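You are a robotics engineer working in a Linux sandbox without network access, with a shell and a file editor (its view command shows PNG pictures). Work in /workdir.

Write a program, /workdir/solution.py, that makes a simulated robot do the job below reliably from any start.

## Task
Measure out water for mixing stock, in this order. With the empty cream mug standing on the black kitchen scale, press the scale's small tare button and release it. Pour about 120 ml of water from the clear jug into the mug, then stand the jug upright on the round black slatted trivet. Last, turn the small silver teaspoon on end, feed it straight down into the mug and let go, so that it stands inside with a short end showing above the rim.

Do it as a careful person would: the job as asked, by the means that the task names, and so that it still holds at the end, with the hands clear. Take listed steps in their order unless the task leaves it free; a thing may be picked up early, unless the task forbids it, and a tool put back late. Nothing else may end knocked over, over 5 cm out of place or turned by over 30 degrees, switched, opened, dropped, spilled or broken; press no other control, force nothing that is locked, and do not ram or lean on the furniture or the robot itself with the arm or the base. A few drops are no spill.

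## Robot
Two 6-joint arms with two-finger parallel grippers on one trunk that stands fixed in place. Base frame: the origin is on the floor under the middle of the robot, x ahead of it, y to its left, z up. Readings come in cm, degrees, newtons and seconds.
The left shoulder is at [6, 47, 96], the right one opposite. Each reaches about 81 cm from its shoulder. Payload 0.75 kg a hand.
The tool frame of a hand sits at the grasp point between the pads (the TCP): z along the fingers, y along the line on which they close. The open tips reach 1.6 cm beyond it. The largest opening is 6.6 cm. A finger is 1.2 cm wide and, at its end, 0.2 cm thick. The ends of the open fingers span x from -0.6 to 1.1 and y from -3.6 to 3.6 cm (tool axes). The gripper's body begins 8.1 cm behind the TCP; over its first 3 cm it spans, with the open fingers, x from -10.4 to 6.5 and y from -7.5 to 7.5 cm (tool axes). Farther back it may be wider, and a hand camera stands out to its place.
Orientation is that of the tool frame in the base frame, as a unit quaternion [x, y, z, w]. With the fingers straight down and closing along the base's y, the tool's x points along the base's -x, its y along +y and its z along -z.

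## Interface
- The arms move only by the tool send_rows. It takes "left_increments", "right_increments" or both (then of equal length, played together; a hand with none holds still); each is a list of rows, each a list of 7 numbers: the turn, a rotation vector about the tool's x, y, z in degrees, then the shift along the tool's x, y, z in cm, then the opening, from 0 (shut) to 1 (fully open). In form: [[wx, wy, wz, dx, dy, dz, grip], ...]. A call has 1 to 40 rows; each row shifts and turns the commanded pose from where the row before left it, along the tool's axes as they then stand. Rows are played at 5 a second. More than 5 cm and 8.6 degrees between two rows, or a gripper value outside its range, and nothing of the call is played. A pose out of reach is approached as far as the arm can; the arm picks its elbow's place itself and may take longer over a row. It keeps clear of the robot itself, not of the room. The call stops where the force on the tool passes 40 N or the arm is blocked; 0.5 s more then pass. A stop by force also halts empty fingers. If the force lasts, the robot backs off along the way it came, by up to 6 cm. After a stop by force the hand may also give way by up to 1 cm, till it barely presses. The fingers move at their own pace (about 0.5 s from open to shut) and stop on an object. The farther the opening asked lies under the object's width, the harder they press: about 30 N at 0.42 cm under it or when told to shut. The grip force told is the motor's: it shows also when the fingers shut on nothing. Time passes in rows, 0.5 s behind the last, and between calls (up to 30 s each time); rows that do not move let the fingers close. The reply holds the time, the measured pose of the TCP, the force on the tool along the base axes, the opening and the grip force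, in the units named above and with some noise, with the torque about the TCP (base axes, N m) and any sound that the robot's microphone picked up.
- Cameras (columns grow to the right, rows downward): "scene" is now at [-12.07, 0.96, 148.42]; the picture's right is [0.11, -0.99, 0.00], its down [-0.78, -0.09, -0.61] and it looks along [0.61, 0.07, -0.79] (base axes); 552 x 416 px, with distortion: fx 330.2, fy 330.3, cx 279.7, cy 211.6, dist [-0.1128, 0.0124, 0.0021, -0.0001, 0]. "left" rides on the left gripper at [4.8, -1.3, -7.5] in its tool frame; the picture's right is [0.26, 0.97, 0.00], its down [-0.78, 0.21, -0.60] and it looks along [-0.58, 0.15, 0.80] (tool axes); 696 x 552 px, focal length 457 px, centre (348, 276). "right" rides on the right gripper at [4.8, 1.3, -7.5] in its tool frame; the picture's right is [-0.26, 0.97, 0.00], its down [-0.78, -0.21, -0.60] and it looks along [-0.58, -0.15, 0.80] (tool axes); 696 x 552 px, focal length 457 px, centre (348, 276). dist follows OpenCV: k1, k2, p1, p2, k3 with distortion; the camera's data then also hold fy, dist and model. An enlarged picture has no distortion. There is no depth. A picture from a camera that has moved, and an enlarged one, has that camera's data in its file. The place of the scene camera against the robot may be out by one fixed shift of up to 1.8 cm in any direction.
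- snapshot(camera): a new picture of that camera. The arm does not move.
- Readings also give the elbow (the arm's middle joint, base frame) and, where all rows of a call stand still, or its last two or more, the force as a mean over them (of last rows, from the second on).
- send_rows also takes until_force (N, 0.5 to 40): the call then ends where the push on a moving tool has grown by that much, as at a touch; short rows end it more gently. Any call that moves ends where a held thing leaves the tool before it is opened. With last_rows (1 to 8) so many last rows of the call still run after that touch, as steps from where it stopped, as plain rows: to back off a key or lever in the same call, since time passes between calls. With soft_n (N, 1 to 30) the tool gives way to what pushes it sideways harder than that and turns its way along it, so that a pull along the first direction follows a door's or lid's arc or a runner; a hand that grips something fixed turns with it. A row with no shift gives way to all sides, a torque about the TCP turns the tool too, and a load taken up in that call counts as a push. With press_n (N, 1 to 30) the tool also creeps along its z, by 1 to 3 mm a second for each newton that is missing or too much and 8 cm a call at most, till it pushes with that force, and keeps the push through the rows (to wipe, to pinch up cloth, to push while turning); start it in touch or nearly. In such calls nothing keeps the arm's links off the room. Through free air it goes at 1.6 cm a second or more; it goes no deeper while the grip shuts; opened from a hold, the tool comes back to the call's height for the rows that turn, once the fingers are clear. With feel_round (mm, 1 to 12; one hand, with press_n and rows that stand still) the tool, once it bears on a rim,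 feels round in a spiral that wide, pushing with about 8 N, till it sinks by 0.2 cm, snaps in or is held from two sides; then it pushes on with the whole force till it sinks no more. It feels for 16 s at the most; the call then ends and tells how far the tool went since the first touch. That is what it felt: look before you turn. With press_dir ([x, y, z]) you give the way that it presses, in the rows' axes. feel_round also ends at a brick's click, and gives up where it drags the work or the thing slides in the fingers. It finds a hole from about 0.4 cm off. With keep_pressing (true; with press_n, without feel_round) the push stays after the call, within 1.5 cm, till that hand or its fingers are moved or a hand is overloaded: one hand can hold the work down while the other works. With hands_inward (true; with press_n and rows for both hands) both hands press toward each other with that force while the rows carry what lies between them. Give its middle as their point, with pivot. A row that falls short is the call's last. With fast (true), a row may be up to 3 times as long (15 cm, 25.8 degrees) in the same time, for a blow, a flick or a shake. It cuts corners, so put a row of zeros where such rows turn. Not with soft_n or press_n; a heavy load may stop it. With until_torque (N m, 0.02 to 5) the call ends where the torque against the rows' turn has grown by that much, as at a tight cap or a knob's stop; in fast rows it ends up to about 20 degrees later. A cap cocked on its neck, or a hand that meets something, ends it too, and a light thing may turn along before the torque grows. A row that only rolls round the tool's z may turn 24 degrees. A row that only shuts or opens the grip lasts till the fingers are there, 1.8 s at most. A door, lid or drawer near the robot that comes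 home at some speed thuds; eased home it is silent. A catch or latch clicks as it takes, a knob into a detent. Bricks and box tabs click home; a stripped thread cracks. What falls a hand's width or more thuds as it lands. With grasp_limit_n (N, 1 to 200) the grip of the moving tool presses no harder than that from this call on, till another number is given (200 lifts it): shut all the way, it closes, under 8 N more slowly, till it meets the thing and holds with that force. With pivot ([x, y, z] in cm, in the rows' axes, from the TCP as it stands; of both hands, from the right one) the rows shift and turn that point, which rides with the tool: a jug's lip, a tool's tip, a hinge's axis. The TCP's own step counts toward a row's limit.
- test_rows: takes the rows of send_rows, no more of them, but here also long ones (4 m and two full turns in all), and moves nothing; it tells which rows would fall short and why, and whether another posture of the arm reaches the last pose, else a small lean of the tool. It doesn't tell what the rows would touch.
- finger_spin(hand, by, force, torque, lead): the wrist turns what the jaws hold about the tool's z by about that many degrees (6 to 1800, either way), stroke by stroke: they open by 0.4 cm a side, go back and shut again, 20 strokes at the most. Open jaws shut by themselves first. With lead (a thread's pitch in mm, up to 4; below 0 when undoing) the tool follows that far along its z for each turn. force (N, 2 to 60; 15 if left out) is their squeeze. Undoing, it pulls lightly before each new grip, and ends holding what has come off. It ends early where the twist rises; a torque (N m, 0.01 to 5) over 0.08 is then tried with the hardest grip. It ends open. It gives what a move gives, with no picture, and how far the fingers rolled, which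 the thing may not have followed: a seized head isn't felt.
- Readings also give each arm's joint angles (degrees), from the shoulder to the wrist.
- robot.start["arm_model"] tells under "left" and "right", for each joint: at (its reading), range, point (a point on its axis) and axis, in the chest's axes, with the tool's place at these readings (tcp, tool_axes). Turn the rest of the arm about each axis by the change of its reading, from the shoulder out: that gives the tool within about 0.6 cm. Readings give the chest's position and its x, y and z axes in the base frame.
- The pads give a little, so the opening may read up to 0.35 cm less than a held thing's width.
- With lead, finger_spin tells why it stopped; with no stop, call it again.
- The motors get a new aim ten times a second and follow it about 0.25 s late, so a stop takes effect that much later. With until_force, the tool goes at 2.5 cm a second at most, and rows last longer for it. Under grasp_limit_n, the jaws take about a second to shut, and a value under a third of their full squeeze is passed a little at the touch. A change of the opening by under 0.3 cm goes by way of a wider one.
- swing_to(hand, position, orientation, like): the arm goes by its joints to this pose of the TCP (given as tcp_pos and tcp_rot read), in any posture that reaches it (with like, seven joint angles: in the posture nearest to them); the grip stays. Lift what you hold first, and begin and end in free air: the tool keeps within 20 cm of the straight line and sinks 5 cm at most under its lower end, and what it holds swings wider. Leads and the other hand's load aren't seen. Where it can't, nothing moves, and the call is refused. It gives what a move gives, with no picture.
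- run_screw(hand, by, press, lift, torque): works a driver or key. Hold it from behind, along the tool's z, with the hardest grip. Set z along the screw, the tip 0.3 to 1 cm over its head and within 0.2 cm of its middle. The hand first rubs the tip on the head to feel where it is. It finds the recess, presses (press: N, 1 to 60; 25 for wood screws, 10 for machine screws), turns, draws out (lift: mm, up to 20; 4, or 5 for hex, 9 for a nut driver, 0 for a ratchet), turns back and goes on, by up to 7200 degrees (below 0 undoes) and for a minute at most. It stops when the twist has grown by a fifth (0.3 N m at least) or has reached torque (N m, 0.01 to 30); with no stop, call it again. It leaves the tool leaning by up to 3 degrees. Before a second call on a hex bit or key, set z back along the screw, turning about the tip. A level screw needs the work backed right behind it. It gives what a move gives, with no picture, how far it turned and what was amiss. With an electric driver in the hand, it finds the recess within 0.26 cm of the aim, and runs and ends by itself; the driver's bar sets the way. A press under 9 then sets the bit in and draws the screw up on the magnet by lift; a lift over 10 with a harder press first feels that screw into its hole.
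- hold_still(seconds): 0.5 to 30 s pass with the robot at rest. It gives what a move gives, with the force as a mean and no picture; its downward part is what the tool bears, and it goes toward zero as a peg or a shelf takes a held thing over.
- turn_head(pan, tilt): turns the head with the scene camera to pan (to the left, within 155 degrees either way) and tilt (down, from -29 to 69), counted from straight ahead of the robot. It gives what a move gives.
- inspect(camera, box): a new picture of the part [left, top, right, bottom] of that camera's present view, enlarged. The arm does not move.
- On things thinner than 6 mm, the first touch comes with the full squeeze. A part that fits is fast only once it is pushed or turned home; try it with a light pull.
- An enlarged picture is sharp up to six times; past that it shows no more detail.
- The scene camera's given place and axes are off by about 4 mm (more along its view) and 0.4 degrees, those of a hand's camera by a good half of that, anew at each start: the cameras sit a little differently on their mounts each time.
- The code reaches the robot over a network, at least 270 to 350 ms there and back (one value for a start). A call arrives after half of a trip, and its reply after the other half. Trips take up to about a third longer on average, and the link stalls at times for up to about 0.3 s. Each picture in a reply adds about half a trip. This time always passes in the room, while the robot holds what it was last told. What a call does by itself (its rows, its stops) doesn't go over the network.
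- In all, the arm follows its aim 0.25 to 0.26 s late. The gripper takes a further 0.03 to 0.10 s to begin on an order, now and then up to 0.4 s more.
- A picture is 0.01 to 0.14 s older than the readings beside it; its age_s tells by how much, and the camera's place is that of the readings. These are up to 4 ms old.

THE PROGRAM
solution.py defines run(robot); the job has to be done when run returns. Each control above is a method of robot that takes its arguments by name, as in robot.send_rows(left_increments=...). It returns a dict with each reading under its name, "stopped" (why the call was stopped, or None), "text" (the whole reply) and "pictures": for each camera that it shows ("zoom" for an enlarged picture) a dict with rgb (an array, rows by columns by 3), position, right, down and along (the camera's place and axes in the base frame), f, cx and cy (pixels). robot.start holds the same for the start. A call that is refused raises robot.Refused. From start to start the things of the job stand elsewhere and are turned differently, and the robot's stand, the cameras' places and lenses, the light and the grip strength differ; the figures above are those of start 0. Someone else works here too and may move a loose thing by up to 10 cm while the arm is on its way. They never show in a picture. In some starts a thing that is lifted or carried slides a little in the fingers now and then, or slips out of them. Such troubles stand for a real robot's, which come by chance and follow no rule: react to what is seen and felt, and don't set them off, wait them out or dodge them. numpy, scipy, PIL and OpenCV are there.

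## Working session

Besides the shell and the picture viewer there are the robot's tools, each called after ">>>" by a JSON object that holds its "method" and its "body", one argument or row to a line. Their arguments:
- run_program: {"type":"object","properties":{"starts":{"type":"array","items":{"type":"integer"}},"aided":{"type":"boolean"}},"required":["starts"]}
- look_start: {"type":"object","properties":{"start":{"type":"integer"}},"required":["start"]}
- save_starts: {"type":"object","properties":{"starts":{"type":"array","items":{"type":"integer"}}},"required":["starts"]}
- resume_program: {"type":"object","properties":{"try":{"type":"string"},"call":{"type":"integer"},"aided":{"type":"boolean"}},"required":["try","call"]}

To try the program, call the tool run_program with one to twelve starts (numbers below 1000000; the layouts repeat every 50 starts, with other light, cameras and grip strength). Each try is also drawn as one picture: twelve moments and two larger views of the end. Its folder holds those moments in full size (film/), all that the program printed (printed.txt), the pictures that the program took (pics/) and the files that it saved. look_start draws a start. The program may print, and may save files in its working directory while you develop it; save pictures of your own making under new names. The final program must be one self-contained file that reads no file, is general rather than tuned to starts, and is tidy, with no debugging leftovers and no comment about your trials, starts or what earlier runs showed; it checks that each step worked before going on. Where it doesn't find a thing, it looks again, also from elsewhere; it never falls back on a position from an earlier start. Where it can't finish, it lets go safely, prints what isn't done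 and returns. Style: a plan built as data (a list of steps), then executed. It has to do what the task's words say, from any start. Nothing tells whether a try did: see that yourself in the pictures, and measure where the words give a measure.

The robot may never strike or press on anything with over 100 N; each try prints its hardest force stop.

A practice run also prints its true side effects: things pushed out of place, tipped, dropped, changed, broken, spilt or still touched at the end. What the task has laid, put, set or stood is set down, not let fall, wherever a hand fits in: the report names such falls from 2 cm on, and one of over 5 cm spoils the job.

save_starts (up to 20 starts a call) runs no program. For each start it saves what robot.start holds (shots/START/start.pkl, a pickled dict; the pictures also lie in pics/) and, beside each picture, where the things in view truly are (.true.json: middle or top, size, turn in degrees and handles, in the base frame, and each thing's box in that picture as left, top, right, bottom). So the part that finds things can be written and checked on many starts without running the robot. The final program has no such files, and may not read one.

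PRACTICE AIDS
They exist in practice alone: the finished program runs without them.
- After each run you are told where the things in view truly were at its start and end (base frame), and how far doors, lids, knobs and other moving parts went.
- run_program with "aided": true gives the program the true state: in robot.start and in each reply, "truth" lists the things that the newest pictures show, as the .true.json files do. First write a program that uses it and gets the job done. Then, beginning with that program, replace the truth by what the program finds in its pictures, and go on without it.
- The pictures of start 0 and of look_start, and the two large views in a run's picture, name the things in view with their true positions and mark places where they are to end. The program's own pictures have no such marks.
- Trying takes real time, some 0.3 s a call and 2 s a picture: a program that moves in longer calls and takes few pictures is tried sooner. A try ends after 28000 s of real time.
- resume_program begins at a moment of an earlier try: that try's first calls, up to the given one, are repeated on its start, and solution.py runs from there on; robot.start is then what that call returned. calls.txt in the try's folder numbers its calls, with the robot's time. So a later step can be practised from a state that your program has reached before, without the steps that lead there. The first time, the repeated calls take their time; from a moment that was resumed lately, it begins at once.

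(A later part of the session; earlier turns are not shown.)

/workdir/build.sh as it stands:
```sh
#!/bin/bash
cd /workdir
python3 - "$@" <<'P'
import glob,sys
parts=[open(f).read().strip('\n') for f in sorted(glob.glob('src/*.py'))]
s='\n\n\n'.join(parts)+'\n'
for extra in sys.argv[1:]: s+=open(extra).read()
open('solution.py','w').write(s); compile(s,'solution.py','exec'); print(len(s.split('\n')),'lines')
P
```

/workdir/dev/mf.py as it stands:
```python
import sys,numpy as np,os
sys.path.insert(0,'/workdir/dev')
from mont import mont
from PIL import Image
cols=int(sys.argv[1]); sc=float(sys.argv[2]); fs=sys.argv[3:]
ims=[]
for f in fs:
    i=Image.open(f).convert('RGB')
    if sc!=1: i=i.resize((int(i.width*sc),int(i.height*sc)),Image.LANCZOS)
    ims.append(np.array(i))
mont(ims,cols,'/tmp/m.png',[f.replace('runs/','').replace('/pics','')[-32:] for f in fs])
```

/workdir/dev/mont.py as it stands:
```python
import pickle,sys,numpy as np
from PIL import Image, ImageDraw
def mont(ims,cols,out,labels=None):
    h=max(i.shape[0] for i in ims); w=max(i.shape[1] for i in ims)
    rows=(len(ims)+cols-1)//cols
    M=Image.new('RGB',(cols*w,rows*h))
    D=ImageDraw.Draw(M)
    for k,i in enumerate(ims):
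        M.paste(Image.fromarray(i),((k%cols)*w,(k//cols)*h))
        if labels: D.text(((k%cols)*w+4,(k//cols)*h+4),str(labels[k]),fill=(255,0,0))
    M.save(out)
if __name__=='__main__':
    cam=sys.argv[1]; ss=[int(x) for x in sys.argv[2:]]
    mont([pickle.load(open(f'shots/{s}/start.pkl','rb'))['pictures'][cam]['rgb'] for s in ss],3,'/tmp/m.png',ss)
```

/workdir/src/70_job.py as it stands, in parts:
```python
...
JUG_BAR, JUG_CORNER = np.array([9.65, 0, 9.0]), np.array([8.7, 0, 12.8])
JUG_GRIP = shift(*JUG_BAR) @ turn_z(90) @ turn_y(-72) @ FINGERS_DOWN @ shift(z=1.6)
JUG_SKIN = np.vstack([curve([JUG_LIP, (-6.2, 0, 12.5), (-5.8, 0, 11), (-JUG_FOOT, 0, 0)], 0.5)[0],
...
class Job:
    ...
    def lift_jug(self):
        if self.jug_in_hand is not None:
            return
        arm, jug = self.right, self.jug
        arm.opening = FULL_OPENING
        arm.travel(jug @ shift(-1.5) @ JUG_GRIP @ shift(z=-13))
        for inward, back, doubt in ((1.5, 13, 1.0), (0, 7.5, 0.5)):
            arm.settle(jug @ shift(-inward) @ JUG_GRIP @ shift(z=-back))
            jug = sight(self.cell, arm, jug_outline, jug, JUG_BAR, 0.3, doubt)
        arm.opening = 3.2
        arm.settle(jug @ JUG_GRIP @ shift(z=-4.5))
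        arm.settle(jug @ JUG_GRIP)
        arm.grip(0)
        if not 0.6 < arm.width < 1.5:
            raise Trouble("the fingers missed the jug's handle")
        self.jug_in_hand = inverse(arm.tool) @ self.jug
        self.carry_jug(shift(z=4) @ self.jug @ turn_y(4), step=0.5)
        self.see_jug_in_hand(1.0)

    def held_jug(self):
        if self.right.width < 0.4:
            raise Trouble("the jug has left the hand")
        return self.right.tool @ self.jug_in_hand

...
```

>>> {"method": "run_program", "body": {
  "starts": [1,7],
  "aided": true
}}

```text
start 1: the program ran to its end; ended at 212 s after 105 calls; force stops 0; side effects: none; picture: runs/009_start1/film.png
truly, at the start (base frame, cm): kitchen scale tare button middle [25.4, 0.9, 86.9], slid to -0.0 (shut 0.0, open 0.2); water jug middle [25.9, -18.6, 92.2], turned -77.0 degrees; mug middle [35.8, 4.6, 91.5], turned -90.0 degrees; trivet middle [54.0, -18.9, 85.9], turned 10.0 degrees; teaspoon middle [23.3, 24.4, 85.7], turned -61.0 degrees; mug top [35.8, 6.4, 87.5], turned -90.0 degrees; kitchen scale middle [34.0, 6.4, 85.9], turned -90.0 degrees
truly, at the end (base frame, cm): kitchen scale tare button middle [25.4, 0.9, 86.9], slid to -0.0 (shut 0.0, open 0.2); water jug middle [28.8, -18.1, 92.2], turned -82.0 degrees; mug middle [35.8, 4.6, 91.5], turned -90.0 degrees; trivet middle [54.0, -18.9, 85.9], turned 10.0 degrees; teaspoon middle [23.3, 24.4, 85.7], turned -61.0 degrees; mug top [35.8, 6.4, 87.5], turned -90.0 degrees; heat knob middle [48.0, 40.8, 88.2], turned to -0.0 degrees (shut 0.0, open -250.0); sponge middle [59.0, -60.0, 92.6]; cooking pot middle [65.0, 40.0, 97.3], turned -105.0 degrees
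truly, parts that move: kitchen scale tare button slides from 0 (shut) to 2 (open) mm: -0 at the start, -0 to 2 on the way, -0 at the end; heat knob turns from 0 (shut) to -250 (open) degrees: -0 at the start, -0 to -0 on the way, -0 at the end; packet drawer slides from 0 (shut) to 330 (open) mm: 0 at the start, 0 to 0 on the way, 0 at the end
lift the jug: the fingers missed the jug's handle
lift the jug: the fingers missed the jug's handle
lift the jug: the fingers missed the jug's handle
lift the jug: the fingers missed the jug's handle
lift the jug: the fingers missed the jug's handle
Not done: lift the jug; pour 120 ml into the mug; stand the jug on the trivet; pick up the teaspoon; stand the teaspoon in the mug

start 7: the program ran to its end; ended at 241 s after 116 calls; force stops 0; side effects: none; picture: runs/009_start7/film.png
truly, at the start (base frame, cm): kitchen scale tare button middle [28.9, 1.5, 86.9], slid to -0.0 (shut 0.0, open 0.2); water jug middle [36.7, -21.7, 92.2], turned 85.0 degrees; mug middle [39.3, 5.2, 91.5], turned -90.0 degrees; trivet middle [58.0, -22.4, 85.9], turned 82.0 degrees; teaspoon middle [40.5, 29.7, 85.7], turned -129.0 degrees; kitchen scale middle [37.5, 7.0, 85.9], turned -90.0 degrees
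truly, at the end (base frame, cm): kitchen scale tare button middle [28.9, 1.5, 86.9], slid to -0.0 (shut 0.0, open 0.2); water jug middle [37.8, -25.7, 92.2], turned -114.0 degrees; mug middle [39.3, 5.2, 91.5], turned -90.0 degrees; trivet middle [58.0, -22.4, 85.9], turned 82.0 degrees; teaspoon middle [40.5, 29.7, 85.7], turned -129.0 degrees; heat knob middle [58.0, 45.8, 88.2], turned to -0.0 degrees (shut 0.0, open -250.0)
truly, parts that move: kitchen scale tare button slides from 0 (shut) to 2 (open) mm: -0 at the start, -0 to 0.7 on the way, -0 at the end; heat knob turns from 0 (shut) to -250 (open) degrees: -0 at the start, -0 to -0 on the way, -0 at the end; packet drawer slides from 0 (shut) to 330 (open) mm: 0 at the start, 0 to 0 on the way, 0 at the end
lift the jug: the fingers missed the jug's handle
lift the jug: the fingers missed the jug's handle
lift the jug: the fingers missed the jug's handle
lift the jug: the fingers missed the jug's handle
lift the jug: the fingers missed the jug's handle
Not done: lift the jug; pour 120 ml into the mug; stand the jug on the trivet; pick up the teaspoon; stand the teaspoon in the mug
```

```bash
cd /workdir && head -52 runs/009_start1/log.txt | cut -c1-260; echo; grep -n -A32 'turn the jug' runs/009_start7/log.txt | head -40 | cut -c1-260
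```

```text
[  0   0.0] === find the things
[  1   4.3]   left rows 18 pos [28.03, 45.13, 116.78] F [9.8, -1.1, 10.0] w 6.6 q [4.2, -21.8, 0.0, 90.9, 0.7, 111.7, 4.4]  
[  2   9.6]   right rows 22 pos [28.05, -45.17, 116.46] F [9.8, 2.7, 11.3] w 6.6 q [4.0, -22.1, 0.0, 91.8, 0.9, 111.0, 4.5]  
[  5  11.0] fit#0 panel m=0.74 at [34.4  6.5 87.1] yaw 0 lean 0 moved [-1.6 -0.5  2.1] [0. 0. 0.]  | kitchen scale:[34.0, 6.4, 85.9] yaw -90.0 tilt 0 z [85.0, 86.8]
[  6  11.0] fit#1 mug m=0.42 at [36.2  6.4 86.8] yaw 0 lean 0 moved [ 0. -0.  0.] [0. 0. 0.]  | mug:[35.8, 4.6, 91.5] yaw -90.0 tilt 0 z [86.8, 96.3]
[  9  15.7] fit#2 jug m=0.69 at [ 25.9 -17.2  85. ] yaw -78 lean 0 moved [ 0. -0.  0.] [0.  0.  0.4] ctr [ 26.3 -18.8  92.2] | water jug:[25.9, -18.6, 92.2] yaw -77.0 tilt 0 z [85.0, 99.5]
[ 12  18.9] fit#3 trivet m=0.55 at [ 55.  -19.2  85. ] yaw -16 lean 0 moved [ 1.  -0.2  0. ] [0. 0. 0.]  | trivet:[54.0, -18.9, 85.9] yaw 10.0 tilt 0 z [85.0, 86.8]
[ 12  18.9] === tare the scale
[ 13  26.6]   right rows 28 pos [25.54, 0.99, 96.57] F [1.0, 3.3, 6.6] w 0.0 q [75.5, 25.3, 0.0, 75.6, -21.6, 69.3, 66.1]  
[ 14  27.7]   right rows 1 pos [25.67, 0.84, 95.56] F [1.8, 4.8, 6.1] w 0.0 q [75.0, 25.3, 0.0, 77.4, -21.0, 67.1, 66.1]  
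[ 15  28.7]   right rows 1 pos [25.61, 0.75, 95.3] F [-6.3, -18.3, -4.6] w 0.0 q [74.8, 25.5, 0.0, 77.2, -20.3, 67.5, 66.1]  
[ 16  29.8]   right rows 1 pos [25.69, 0.91, 95.67] F [-5.6, -18.1, -4.7] w 0.0 q [74.8, 25.7, 0.0, 76.2, -20.2, 68.2, 65.8]  
[ 17  29.8] fit#4 panel m=0.65 at [34.1  6.1 85.4] yaw 0 lean 0 moved [-0.2 -0.4  0.4] [0.1 0.3 0.5]  | kitchen scale:[34.0, 6.4, 85.9] yaw -90.0 tilt 0 z [85.0, 86.8]
[ 18  32.5]   right rows 5 pos [25.59, 0.72, 92.12] F [1.0, 4.9, 6.7] w 0.0 q [74.8, 26.8, 0.0, 81.6, -21.3, 61.6, 68.1]  
[ 19  33.6]   right rows 1 pos [25.47, 0.49, 91.5] F [1.1, 4.9, 4.8] w 0.0 q [74.8, 26.8, 0.0, 82.7, -21.3, 60.6, 68.0]  
[ 20  33.6] fit#5 panel m=0.70 at [34.2  6.2 85.4] yaw 0 lean 0 moved [ 0.   0.1 -0. ] [-0.1 -0.6 -0. ]  | kitchen scale:[34.0, 6.4, 85.9] yaw -90.0 tilt 0 z [85.0, 86.8]
[ 21  35.7]   right rows 2 pos [25.56, 0.5, 90.36] F [1.8, 4.8, 5.3] w 0.0 q [74.9, 27.6, 0.0, 83.9, -22.5, 58.7, 69.5]  
[ 22  36.7]   right rows 1 pos [25.38, 0.58, 90.14] F [2.2, 3.4, 5.5] w 0.0 q [75.1, 27.7, 0.0, 84.1, -22.6, 58.4, 69.8]  
[ 23  38.8]   right rows 6 pos [25.41, 0.73, 88.92] F [-0.9, 1.0, 11.9] w 0.0 q [75.2, 29.2, 0.0, 84.2, -23.0, 57.5, 70.5]  
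[ 24  40.5]   right rows 4 pos [25.32, 0.38, 94.07] F [-0.7, -2.0, -8.8] w 0.0 q [75.2, 26.7, 0.0, 77.6, -20.7, 68.2, 65.6]  
[ 25  43.0]   right rows 3 pos [25.33, 0.47, 94.24] F [0.1, 3.2, 1.2] w 3.0 q [75.2, 26.7, 0.0, 77.4, -20.6, 68.4, 65.5]  
[ 26  45.2]   right rows 7 pos [22.26, -0.12, 102.63] F [0.1, -1.1, -9.0] w 3.0 q [78.8, 21.7, 0.0, 69.2, -20.2, 81.9, 64.5]  
[ 27  51.1]   right rows 25 pos [28.25, -45.47, 116.99] F [10.8, 1.4, 7.9] w 3.0 q [1.6, -21.7, 0.0, 90.5, 2.9, 111.5, 2.6]  
[ 28  51.1] fit#6 panel m=0.74 at [34.4  6.5 85.1] yaw 0 lean 0 moved [-0.1 -0.   0.1] [ 0.  0. -0.]  | kitchen scale:[34.0, 6.4, 85.9] yaw -90.0 tilt 0 z [85.0, 86.8]
[ 29  51.1] fit#7 mug m=0.53 at [36.1  6.5 86.8] yaw 0 lean 0 moved [-0.1 -0.   0. ] [0. 0. 0.]  | mug:[35.8, 4.6, 91.5] yaw -90.0 tilt 0 z [86.8, 96.3]
[ 30  51.1] weigh 0
[ 30  51.1] === turn the jug's handle towards the hand
[ 31  51.1] fit#8 jug m=0.70 at [ 25.9 -17.1  85. ] yaw -78 lean 0 moved [ 0. -0.  0.] [0. 0. 0.] ctr [ 26.2 -18.7  92.2] | water jug:[25.9, -18.6, 92.2] yaw -77.0 tilt 0 z [85.0, 99.5]
[ 31  51.1] === lift the jug
[ 32  61.1]   right rows 27 pos [16.77, -27.74, 97.61] F [-3.9, 0.1, 6.7] w 6.6 q [117.3, -15.3, 0.0, 155.1, -67.3, 86.1, 141.5]  
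[ 33  62.2]   right rows 1 pos [17.09, -27.58, 97.28] F [-1.3, -2.8, 1.8] w 6.6 q [115.9, -15.1, 0.0, 155.3, -68.2, 84.6, 140.5]  
[ 34  63.2]   right rows 1 pos [17.06, -27.5, 97.32] F [2.8, -3.5, -5.4] w 6.6 q [115.8, -15.1, 0.0, 155.2, -68.3, 84.5, 140.5]  
[ 35  64.3]   right rows 1 pos [17.08, -27.46, 97.39] F [2.7, -0.5, -9.1] w 6.6 q [115.8, -15.1, 0.0, 155.1, -68.3, 84.7, 140.5]  
[ 36  64.3] fit#9 jug m=0.61 at [ 25.8 -17.3  85.5] yaw -75 lean 0 moved [ 0.4 -0.1  0.5] [ 0.4 -0.   3.1] ctr [ 26.2 -18.9  92.7] | water jug:[25.9, -18.6, 92.2] yaw -77.0 tilt 0 z [85.0, 99.5]
[ 37  67.3]   right rows 6 pos [22.65, -27.73, 96.63] F [-4.4, 10.2, -4.3] w 6.6 q [96.7, -19.1, 0.0, 161.0, -85.4, 70.8, 140.6]  
[ 38  68.4]   right rows 1 pos [22.95, -28.07, 96.39] F [-4.7, 7.1, -0.4] w 6.6 q [95.7, -19.1, 0.0, 162.0, -86.9, 70.3, 141.1]  
[ 39  68.4] fit#10 jug m=0.53 at [ 26.1 -17.2  85.6] yaw -75 lean 0 moved [0.2 0.1 0.1] [-0.2 -0.1 -0.3] ctr [ 26.5 -18.8  92.8] | water jug:[25.9, -18.6, 92.2] yaw -77.0 tilt 0 z [85.0, 99.5]
[ 40  71.0]   right rows 4 pos [25.89, -27.68, 95.46] F [-4.5, -9.4, 2.7] w 3.19 q [83.8, -15.7, 0.0, 161.8, -97.6, 63.2, 144.0]  
[ 41  72.0]   right rows 1 pos [25.95, -27.19, 95.4] F [2.6, -10.4, 2.0] w 3.19 q [83.9, -14.2, 0.0, 160.8, -97.7, 63.6, 145.0]  
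[ 42  73.8]   right rows 5 pos [29.87, -26.09, 94.19] F [-7.6, -10.5, 4.2] w 3.19 q [70.8, -7.0, 0.0, 158.1, -112.6, 58.2, 152.2]  
[ 43  75.5]   right rows 3 pos [29.94, -26.01, 94.15] F [-5.8, -6.2, -0.4] w 0.48 q [70.6, -6.9, 0.0, 157.9, -112.9, 57.9, 152.2]  
[ 43  75.5] TROUBLE the fingers missed the jug's handle
[ 44  77.6]   right rows 3 pos [29.95, -25.99, 94.17] F [-1.5, -1.7, 4.1] w 2.98 q [70.6, -6.9, 0.0, 157.9, -113.0, 57.9, 152.2]  
[ 45  79.7]   right rows 6 pos [21.78, -27.96, 96.87] F [1.8, 12.9, -5.0] w 2.98 q [100.3, -20.2, 0.0, 160.9, -82.2, 73.1, 138.4]  
[ 46  85.5]   right rows 25 pos [27.88, -45.41, 116.58] F [-5.6, 0.9, -11.1] w 2.98 q [3.8, -22.5, 0.0, 91.9, 0.4, 111.1, 4.0]  
[ 46  85.5] === turn the jug's handle towards the hand
[ 47  85.5] fit#11 jug m=0.70 at [ 26.3 -17.   85. ] yaw -78 lean 0 moved [ 0. -0.  0.] [ 0.   0.  -0.3] ctr [ 26.7 -18.6  92.2] | water jug:[26.4, -18.5, 92.2] yaw -78.0 tilt 0 z [85.0, 99.5]
[ 47  85.5] === lift the jug
[ 48  93.8]   right rows 26 pos [17.55, -27.32, 98.23] F [-3.1, 0.9, 6.7] w 6.58 q [114.2, -16.6, 0.0, 154.4, -69.2, 85.1, 139.1]  
[ 49  94.9]   right rows 1 pos [17.37, -27.11, 97.45] F [-0.2, 2.1, 5.7] w 6.58 q [114.3, -14.9, 0.0, 154.6, -69.1, 83.9, 140.4]  
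[ 50  94.9] fit#12 jug m=0.60 at [ 26.2 -17.2  85.5] yaw -75 lean 0 moved [ 0.3 -0.1  0.5] [0.5 0.1 2.9] ctr [ 26.6 -18.8  92.8] | water jug:[26.4, -18.5, 92.2] yaw -78.0 tilt 0 z [85.0, 99.5]
[ 51  98.1]   right rows 6 pos [23.09, -27.86, 96.0] F [-4.4, 10.6, -5.3] w 6.58 q [95.2, -17.2, 0.0, 161.5, -87.1, 70.0, 141.5]  

24:[ 27  47.5] === turn the jug's handle towards the hand
25-[ 28  47.5] fit#8 jug m=0.68 at [ 36.4 -23.4  85. ] yaw 86 lean 0 moved [ 0.1 -0.1  0. ] [0.  0.  0.1] ctr [ 36.5 -21.8  92.2] | water jug:[36.7, -21.7, 92.2] yaw 85.0 tilt 0 z [85.0, 99.5]
26-[ 29  56.5]   right rows 22 pos [36.38, -14.79, 105.46] F [3.4, 1.4, 6.2] w 6.6 q [47.0, 16.6, 0.0, 68.9, -0.7, 94.2, 140.5]  
27-[ 30  57.7]   right rows 1 pos [36.9, -14.78, 104.41] F [-3.5, -2.0, 0.4] w 6.6 q [46.3, 17.9, 0.0, 68.9, -0.2, 93.7, 140.3]  
28-[ 31  58.8]   right rows 1 pos [37.0, -14.68, 104.64] F [-12.7, -11.1, -8.9] w 6.6 q [46.2, 17.9, 0.0, 68.5, 0.1, 93.8, 140.2]  
29-[ 32  58.8] fit#9 jug m=0.73 at [ 36.2 -23.6  85.8] yaw 82 lean 0 moved [ 0.6 -0.2  0.8] [ 0.3  0.4 -4.6] ctr [ 36.5 -22.   93.1] | water jug:[36.7, -21.7, 92.2] yaw 85.0 tilt 0 z [85.0, 99.5]
30-[ 33  61.2]   right rows 3 pos [37.6, -14.93, 102.71] F [2.1, 1.5, 6.4] w 6.6 q [45.3, 17.9, 0.0, 72.1, 0.3, 89.6, 142.9]  
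31-[ 34  62.3]   right rows 1 pos [37.64, -14.99, 102.02] F [1.3, 1.5, 6.6] w 6.6 q [45.3, 18.4, 0.0, 72.7, 0.1, 89.3, 143.7]  
32-[ 35  62.3] fit#10 jug m=0.71 at [ 36.3 -23.6  85.8] yaw 82 lean 0 moved [-0.   0.1 -0. ] [-0.1 -0.1  0.1] ctr [ 36.5 -21.9  93. ] | water jug:[36.7, -21.7, 92.2] yaw 85.0 tilt 0 z [85.0, 99.5]
33-[ 36  64.8]   right rows 4 pos [37.56, -14.88, 98.66] F [1.7, 1.1, 7.7] w 4.5 q [45.6, 19.1, 0.0, 78.2, -0.2, 83.2, 144.5]  
34-[ 37  66.5]   right rows 3 pos [37.57, -14.86, 98.5] F [5.5, 4.3, 9.8] w 2.18 q [45.6, 19.1, 0.0, 78.5, -0.2, 82.8, 144.5]  
35-[ 38  75.5]   right rows 40 pos [31.29, -30.83, 98.45] F [-11.0, -5.4, -7.5] w 2.18 q [32.5, -8.8, 0.0, 114.5, 0.2, 74.8, -21.5]  
36-[ 39  77.2]   right rows 4 pos [33.4, -31.9, 98.59] F [-10.4, -4.0, -6.7] w 2.18 q [28.7, -6.6, 0.0, 111.9, 0.2, 75.0, -40.9]  
37-[ 40  79.1]   right rows 3 pos [33.49, -31.87, 98.66] F [-5.2, -3.0, -2.2] w 4.5 q [28.7, -6.5, 0.0, 111.7, 0.3, 75.1, -41.5]  
38-[ 41  81.2]   right rows 6 pos [33.77, -31.67, 106.77] F [1.5, 0.3, -7.7] w 4.5 q [28.7, -6.9, 0.0, 96.4, 0.3, 92.2, -41.5]  
39-[ 42  85.3]   right rows 16 pos [27.96, -45.45, 116.92] F [1.9, 1.1, -7.9] w 4.5 q [3.1, -22.8, 0.0, 91.4, 1.0, 110.8, 3.1]  
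40-[ 43  85.3] fit#11 jug m=0.53 at [ 35.8 -23.8  85. ] yaw -108 lean 0 moved [ 0. -0.  0.] [0.  0.  0.7] ctr [ 35.2 -25.3  92.2] | water jug:[35.6, -24.9, 92.2] yaw -108.0 tilt 0 z [85.0, 99.5]
41-[ 43  85.3] === lift the jug
42-[ 44  92.4]   right rows 25 pos [22.71, -28.14, 98.58] F [0.1, 2.5, 6.0] w 6.58 q [93.4, -2.8, 0.0, 139.9, -63.0, 91.9, 141.7]  
43-[ 45  93.7]   right rows 2 pos [23.04, -28.08, 97.46] F [-3.1, 1.0, 6.3] w 6.58 q [92.4, -1.8, 0.0, 140.4, -63.0, 89.2, 141.5]  
44-[ 46  93.7] fit#12 jug m=0.72 at [ 36.3 -23.3  86.1] yaw -106 lean 3 moved [0.7 0.1 0.6] [1.3 2.4 2.5] ctr [ 35.6 -25.1  93.2] | water jug:[35.6, -24.9, 92.2] yaw -108.0 tilt 0 z [85.0, 99.5]
45-[ 47  97.0]   right rows 7 pos [27.89, -31.24, 95.79] F [-0.9, 11.1, -5.7] w 6.58 q [80.6, -3.4, 0.0, 149.0, -75.5, 79.5, 146.1]  
46-[ 48  98.1]   right rows 1 pos [28.07, -31.49, 96.27] F [-0.7, 11.4, -6.1] w 6.58 q [80.1, -5.4, 0.0, 149.6, -76.2, 79.1, 146.1]  
47-[ 49  98.1] fit#13 jug m=0.65 at [ 36.7 -23.4  86.1] yaw -106 lean 3 moved [ 0.3 -0.1  0.1] [-0.2 -0.1 -0.6] ctr [ 36.  -25.2  93.3] | water jug:[35.6, -24.9, 92.2] yaw -108.0 tilt 0 z [85.0, 99.5]
48-[ 50 100.9]   right rows 4 pos [31.03, -32.35, 96.07] F [-2.2, 0.1, 5.4] w 3.2 q [71.6, -4.6, 0.0, 149.6, -82.9, 74.5, 147.1]  
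49-[ 51 102.0]   right rows 1 pos [31.04, -32.32, 95.55] F [-4.5, -6.8, 4.5] w 3.2 q [71.5, -3.5, 0.0, 149.6, -82.9, 74.2, 147.3]  
50-[ 52 103.9]   right rows 5 pos [34.93, -33.32, 94.21] F [-9.5, -8.3, 5.4] w 3.2 q [60.8, 1.0, 0.0, 148.8, -92.8, 68.7, 150.1]  
51-[ 53 105.0]   right rows 1 pos [35.3, -33.3, 94.17] F [-9.3, -7.4, 5.7] w 3.2 q [59.9, 1.1, 0.0, 148.5, -93.8, 68.1, 150.6]  
52-[ 54 106.8]   right rows 3 pos [35.39, -33.26, 94.14] F [-6.6, -4.7, 1.7] w 0.47 q [59.7, 1.1, 0.0, 148.4, -93.9, 67.7, 150.8]  
53-[ 54 106.8] TROUBLE the fingers missed the jug's handle
54-[ 55 108.5]   right rows 3 pos [35.42, -33.24, 94.14] F [-5.2, -4.5, 6.0] w 2.96 q [59.7, 1.2, 0.0, 148.3, -94.0, 67.7, 150.9]  
55-[ 56 110.7]   right rows 6 pos [27.32, -31.05, 96.15] F [1.6, -0.8, -11.0] w 2.96 q [82.1, -3.8, 0.0, 148.3, -73.8, 80.9, 145.7]  
56-[ 57 116.9]   right rows 27 pos [28.29, -45.28, 116.62] F [1.9, 0.9, -8.1] w 2.96 q [3.1, -21.3, 0.0, 90.9, 1.5, 111.6, 3.7]  
57:[ 57 116.9] === turn the jug's handle towards the hand
58-[ 58 116.9] fit#14 jug m=0.53 at [ 36.4 -23.8  85. ] yaw -109 lean 0 moved [-0.  0.  0.] [ 0.   0.  -0.7] ctr [ 35.9 -25.4  92.2] | water jug:[36.2, -25.0, 92.2] yaw -109.0 tilt 0 z [85.0, 99.5]
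59-[ 58 116.9] === lift the jug
60-[ 59 124.0]   right rows 25 pos [23.41, -27.97, 98.6] F [-1.0, 1.7, 7.0] w 6.58 q [91.7, -2.6, 0.0, 139.5, -64.1, 90.8, 140.9]  
61-[ 60 125.3]   right rows 2 pos [23.48, -27.98, 97.44] F [-2.5, -0.2, 6.8] w 6.58 q [91.2, -0.9, 0.0, 139.7, -63.4, 89.3, 141.7]  
62-[ 61 125.3] fit#15 jug m=0.68 at [ 36.6 -23.2  85.9] yaw -107 lean 2 moved [0.3 0.3 0.6] [0.9 2.  2.2] ctr [ 35.9 -25.   93.1] | water jug:[36.2, -25.0, 92.2] yaw -109.0 tilt 0 z [85.0, 99.5]
63-[ 62 128.3]   right rows 6 pos [28.3, -31.06, 95.6] F [-0.9, 11.3, -5.5] w 6.58 q [79.3, -2.3, 0.0, 147.7, -75.3, 79.1, 145.7]  
```

```bash
cd /workdir && ls runs/009_start1/film runs/009_start1 | head -40; python3 dev/mf.py 3 0.9 runs/009_start1/fit009* runs/009_start1/fit010* runs/009_start7/fit013* 2>&1 | tail -1
```

```text
runs/009_start1:
calls.txt
film
film.png
fit000_panel.jpg
fit001_mug.jpg
fit002_jug.jpg
fit003_trivet.jpg
fit004_panel.jpg
fit005_panel.jpg
fit006_panel.jpg
fit007_mug.jpg
fit008_jug.jpg
fit009_jug.jpg
fit010_jug.jpg
fit011_jug.jpg
fit012_jug.jpg
fit013_jug.jpg
fit014_jug.jpg
fit015_jug.jpg
fit016_jug.jpg
fit017_jug.jpg
fit018_jug.jpg
fit019_jug.jpg
fit020_jug.jpg
fit021_jug.jpg
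fit022_jug.jpg
fits.pkl
log.txt
pics
printed.txt
solution.py

runs/009_start1/film:
00_0s.png
01_16s.png
02_27s.png
03_45s.png
04_67s.png
05_86s.png
```

View /workdir/runs/009_start1/film.png

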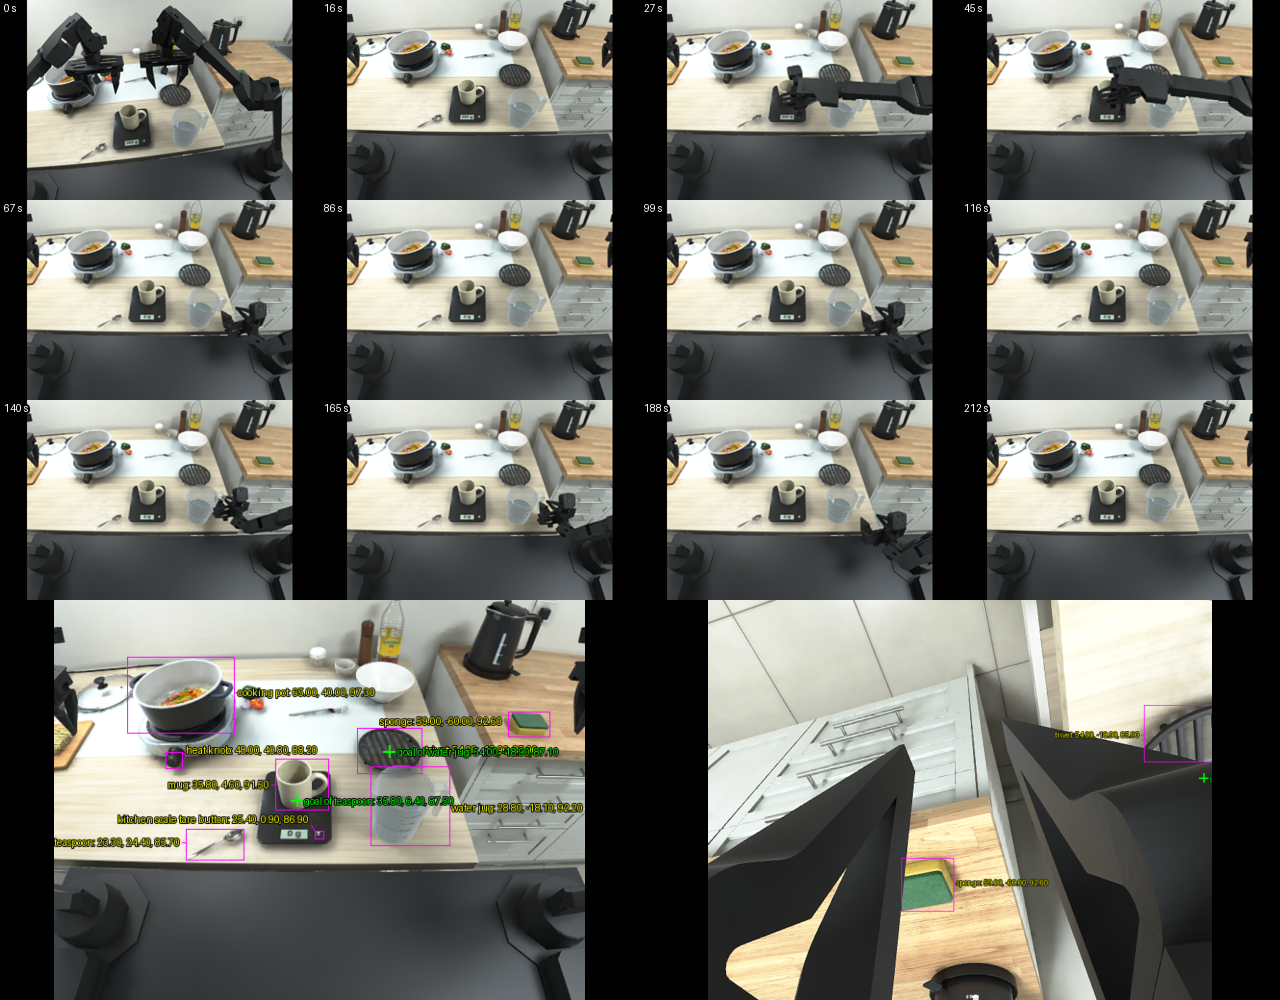

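```bash
cd /workdir && sed -n 8,23p runs/009_start7/log.txt | cut -c1-200; sed -i 's/FINGERS_DOWN @ shift(z=1.6)/FINGERS_DOWN @ shift(z=0.9)/; s/if not 0.6 < arm.width < 1.5/if not 0.3 < arm.width < 1.5/; s/self.right.width < 0.4/self.right.width < 0.15/' src/70_job.py && ./build.sh dev/tail.py
```

```text
[ 12  19.0] === tare the scale
[ 13  26.9]   right rows 28 pos [28.72, 1.36, 96.49] F [0.2, 1.8, 6.4] w 0.0 q [71.8, 27.6, 0.0, 71.8, -20.4, 68.9, 61.8]  
[ 14  28.0]   right rows 1 pos [28.68, 1.11, 95.72] F [-0.5, 1.7, 5.7] w 0.0 q [71.6, 27.7, 0.0, 73.0, -20.1, 68.0, 62.7]  
[ 15  28.0] fit#4 panel m=0.65 at [38.   6.3 85.7] yaw -3 lean 1 moved [ 0.2 -0.   0.6] [ 0.8 -0.2 -2.7]  | kitchen scale:[37.5, 7.0, 85.9] yaw -90.0 tilt 0 z [85.0, 86.8]
[ 16  30.6]   right rows 4 pos [28.88, 1.19, 91.81] F [-1.3, 2.7, 6.1] w 0.0 q [71.5, 30.1, 0.0, 76.7, -21.2, 62.6, 67.5]  
[ 17  30.6] fit#5 panel m=0.71 at [38.   6.3 85.7] yaw -3 lean 1 moved [ 0. -0.  0.] [-0.3 -0.5  0. ]  | kitchen scale:[37.5, 7.0, 85.9] yaw -90.0 tilt 0 z [85.0, 86.8]
[ 18  32.8]   right rows 2 pos [29.02, 1.17, 90.35] F [1.0, 3.1, 5.8] w 0.0 q [71.5, 31.2, 0.0, 77.8, -22.1, 60.6, 69.3]  
[ 19  33.9]   right rows 1 pos [29.06, 1.14, 90.31] F [0.3, 2.2, 5.3] w 0.0 q [71.5, 31.2, 0.0, 77.9, -22.3, 60.6, 69.2]  
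[ 20  36.0]   right rows 6 pos [29.02, 0.91, 88.88] F [0.6, 1.8, 7.8] w 0.0 q [71.5, 31.6, 0.0, 80.2, -23.1, 57.9, 69.9]  
[ 21  37.7]   right rows 4 pos [28.89, 1.05, 94.07] F [0.0, -0.1, -7.9] w 0.0 q [71.7, 30.2, 0.0, 71.9, -20.8, 69.4, 64.6]  
[ 22  39.4]   right rows 3 pos [28.86, 1.02, 94.21] F [1.6, 2.7, -8.0] w 2.99 q [71.7, 30.1, 0.0, 71.8, -20.7, 69.6, 64.5]  
[ 23  41.6]   right rows 7 pos [25.53, 0.31, 102.52] F [1.3, 0.6, -7.7] w 2.99 q [75.3, 24.7, 0.0, 64.8, -20.4, 82.5, 63.7]  
[ 24  47.5]   right rows 25 pos [28.71, -45.61, 116.97] F [10.1, 1.6, 8.6] w 2.99 q [1.3, -21.1, 0.0, 90.0, 2.8, 111.2, 2.0]  
[ 25  47.5] fit#6 panel m=0.76 at [37.5  6.7 85. ] yaw -0 lean 0 moved [-0. -0.  0.] [ 0.  0. -0.]  | kitchen scale:[37.5, 7.0, 85.9] yaw -90.0 tilt 0 z [85.0, 86.8]
[ 26  47.5] fit#7 mug m=0.46 at [39.4  6.7 86.8] yaw -0 lean 0 moved [0. 0. 0.] [0. 0. 0.]  | mug:[39.3, 5.2, 91.5] yaw -90.0 tilt 0 z [86.8, 96.3]
[ 27  47.5] weigh 0
1196 lines
```

>>> {"method": "run_program", "body": {
  "starts": [1,7],
  "aided": true
}}

```text
start 1: the program ran to its end; ended at 278 s after 175 calls; force stops 5, the hardest at 61 N; side effects: none; picture: runs/010_start1/film.png
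truly, at the start (base frame, cm): kitchen scale tare button middle [25.4, 0.9, 86.9], slid to -0.0 (shut 0.0, open 0.2); water jug middle [25.9, -18.6, 92.2], turned -77.0 degrees; mug middle [35.8, 4.6, 91.5], turned -90.0 degrees; trivet middle [54.0, -18.9, 85.9], turned 10.0 degrees; teaspoon middle [23.3, 24.4, 85.7], turned -61.0 degrees; mug top [35.8, 6.4, 87.5], turned -90.0 degrees; kitchen scale middle [34.0, 6.4, 85.9], turned -90.0 degrees
truly, at the end (base frame, cm): kitchen scale tare button middle [25.4, 0.9, 86.9], slid to -0.0 (shut 0.0, open 0.2); water jug middle [55.6, -20.5, 94.0], turned -95.0 degrees; mug middle [35.9, 4.7, 91.5], turned -89.0 degrees; trivet middle [54.0, -18.9, 85.9], turned 10.0 degrees; teaspoon middle [23.3, 24.4, 85.7], turned -61.0 degrees; heat knob middle [48.0, 40.8, 88.2], turned to -0.0 degrees (shut 0.0, open -250.0); sponge middle [59.0, -60.0, 92.6]; cooking pot middle [65.0, 40.0, 97.3], turned -105.0 degrees
truly, parts that move: kitchen scale tare button slides from 0 (shut) to 2 (open) mm: -0 at the start, -0 to 1.8 on the way, -0 at the end; heat knob turns from 0 (shut) to -250 (open) degrees: -0 at the start, -0 to -0 on the way, -0 at the end; packet drawer slides from 0 (shut) to 330 (open) mm: 0 at the start, 0 to 0 on the way, 0 at the end
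pick up the teaspoon: the left arm was stopped: stopped in row 5 (left hand): the force on the tool passed its limit at 58 N (the readings are from after the stop); the commanded pose is now the measured one
pick up the teaspoon: the left arm was stopped: stopped in row 5 (left hand): the force on the tool passed its limit at 61 N (the readings are from after the stop); the commanded pose is now the measured one
pick up the teaspoon: the left arm was stopped: stopped in row 5 (left hand): the force on the tool passed its limit at 50 N (the readings are from after the stop); the commanded pose is now the measured one
pick up the teaspoon: the left arm was stopped: stopped in row 5 (left hand): the force on the tool passed its limit at 54 N (the readings are from after the stop); the commanded pose is now the measured one
pick up the teaspoon: the left arm was stopped: stopped in row 5 (left hand): the force on the tool passed its limit at 54 N (the readings are from after the stop); the commanded pose is now the measured one
Not done: pick up the teaspoon; stand the teaspoon in the mug

start 7: the program ran to its end; ended at 253 s after 150 calls; force stops 0; side effects: none; picture: runs/010_start7/film.png
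truly, at the start (base frame, cm): kitchen scale tare button middle [28.9, 1.5, 86.9], slid to -0.0 (shut 0.0, open 0.2); water jug middle [36.7, -21.7, 92.2], turned 85.0 degrees; mug middle [39.3, 5.2, 91.5], turned -90.0 degrees; trivet middle [58.0, -22.4, 85.9], turned 82.0 degrees; teaspoon middle [40.5, 29.7, 85.7], turned -129.0 degrees; kitchen scale middle [37.5, 7.0, 85.9], turned -90.0 degrees
truly, at the end (base frame, cm): kitchen scale tare button middle [28.9, 1.5, 86.9], slid to -0.0 (shut 0.0, open 0.2); water jug middle [58.7, -23.7, 94.0], turned -95.0 degrees; mug middle [39.4, 5.3, 91.5], turned -89.0 degrees; trivet middle [58.0, -22.4, 85.9], turned 82.0 degrees; teaspoon middle [39.8, 4.9, 93.9], turned 91.0 degrees; heat knob middle [58.0, 45.8, 88.2], turned to -0.0 degrees (shut 0.0, open -250.0)
truly, parts that move: kitchen scale tare button slides from 0 (shut) to 2 (open) mm: -0 at the start, -0 to 1.9 on the way, -0 at the end; heat knob turns from 0 (shut) to -250 (open) degrees: -0 at the start, -0 to -0 on the way, -0 at the end; packet drawer slides from 0 (shut) to 330 (open) mm: 0 at the start, 0 to 0 on the way, 0 at the end
Done, with 169 g of water in the mug.
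```

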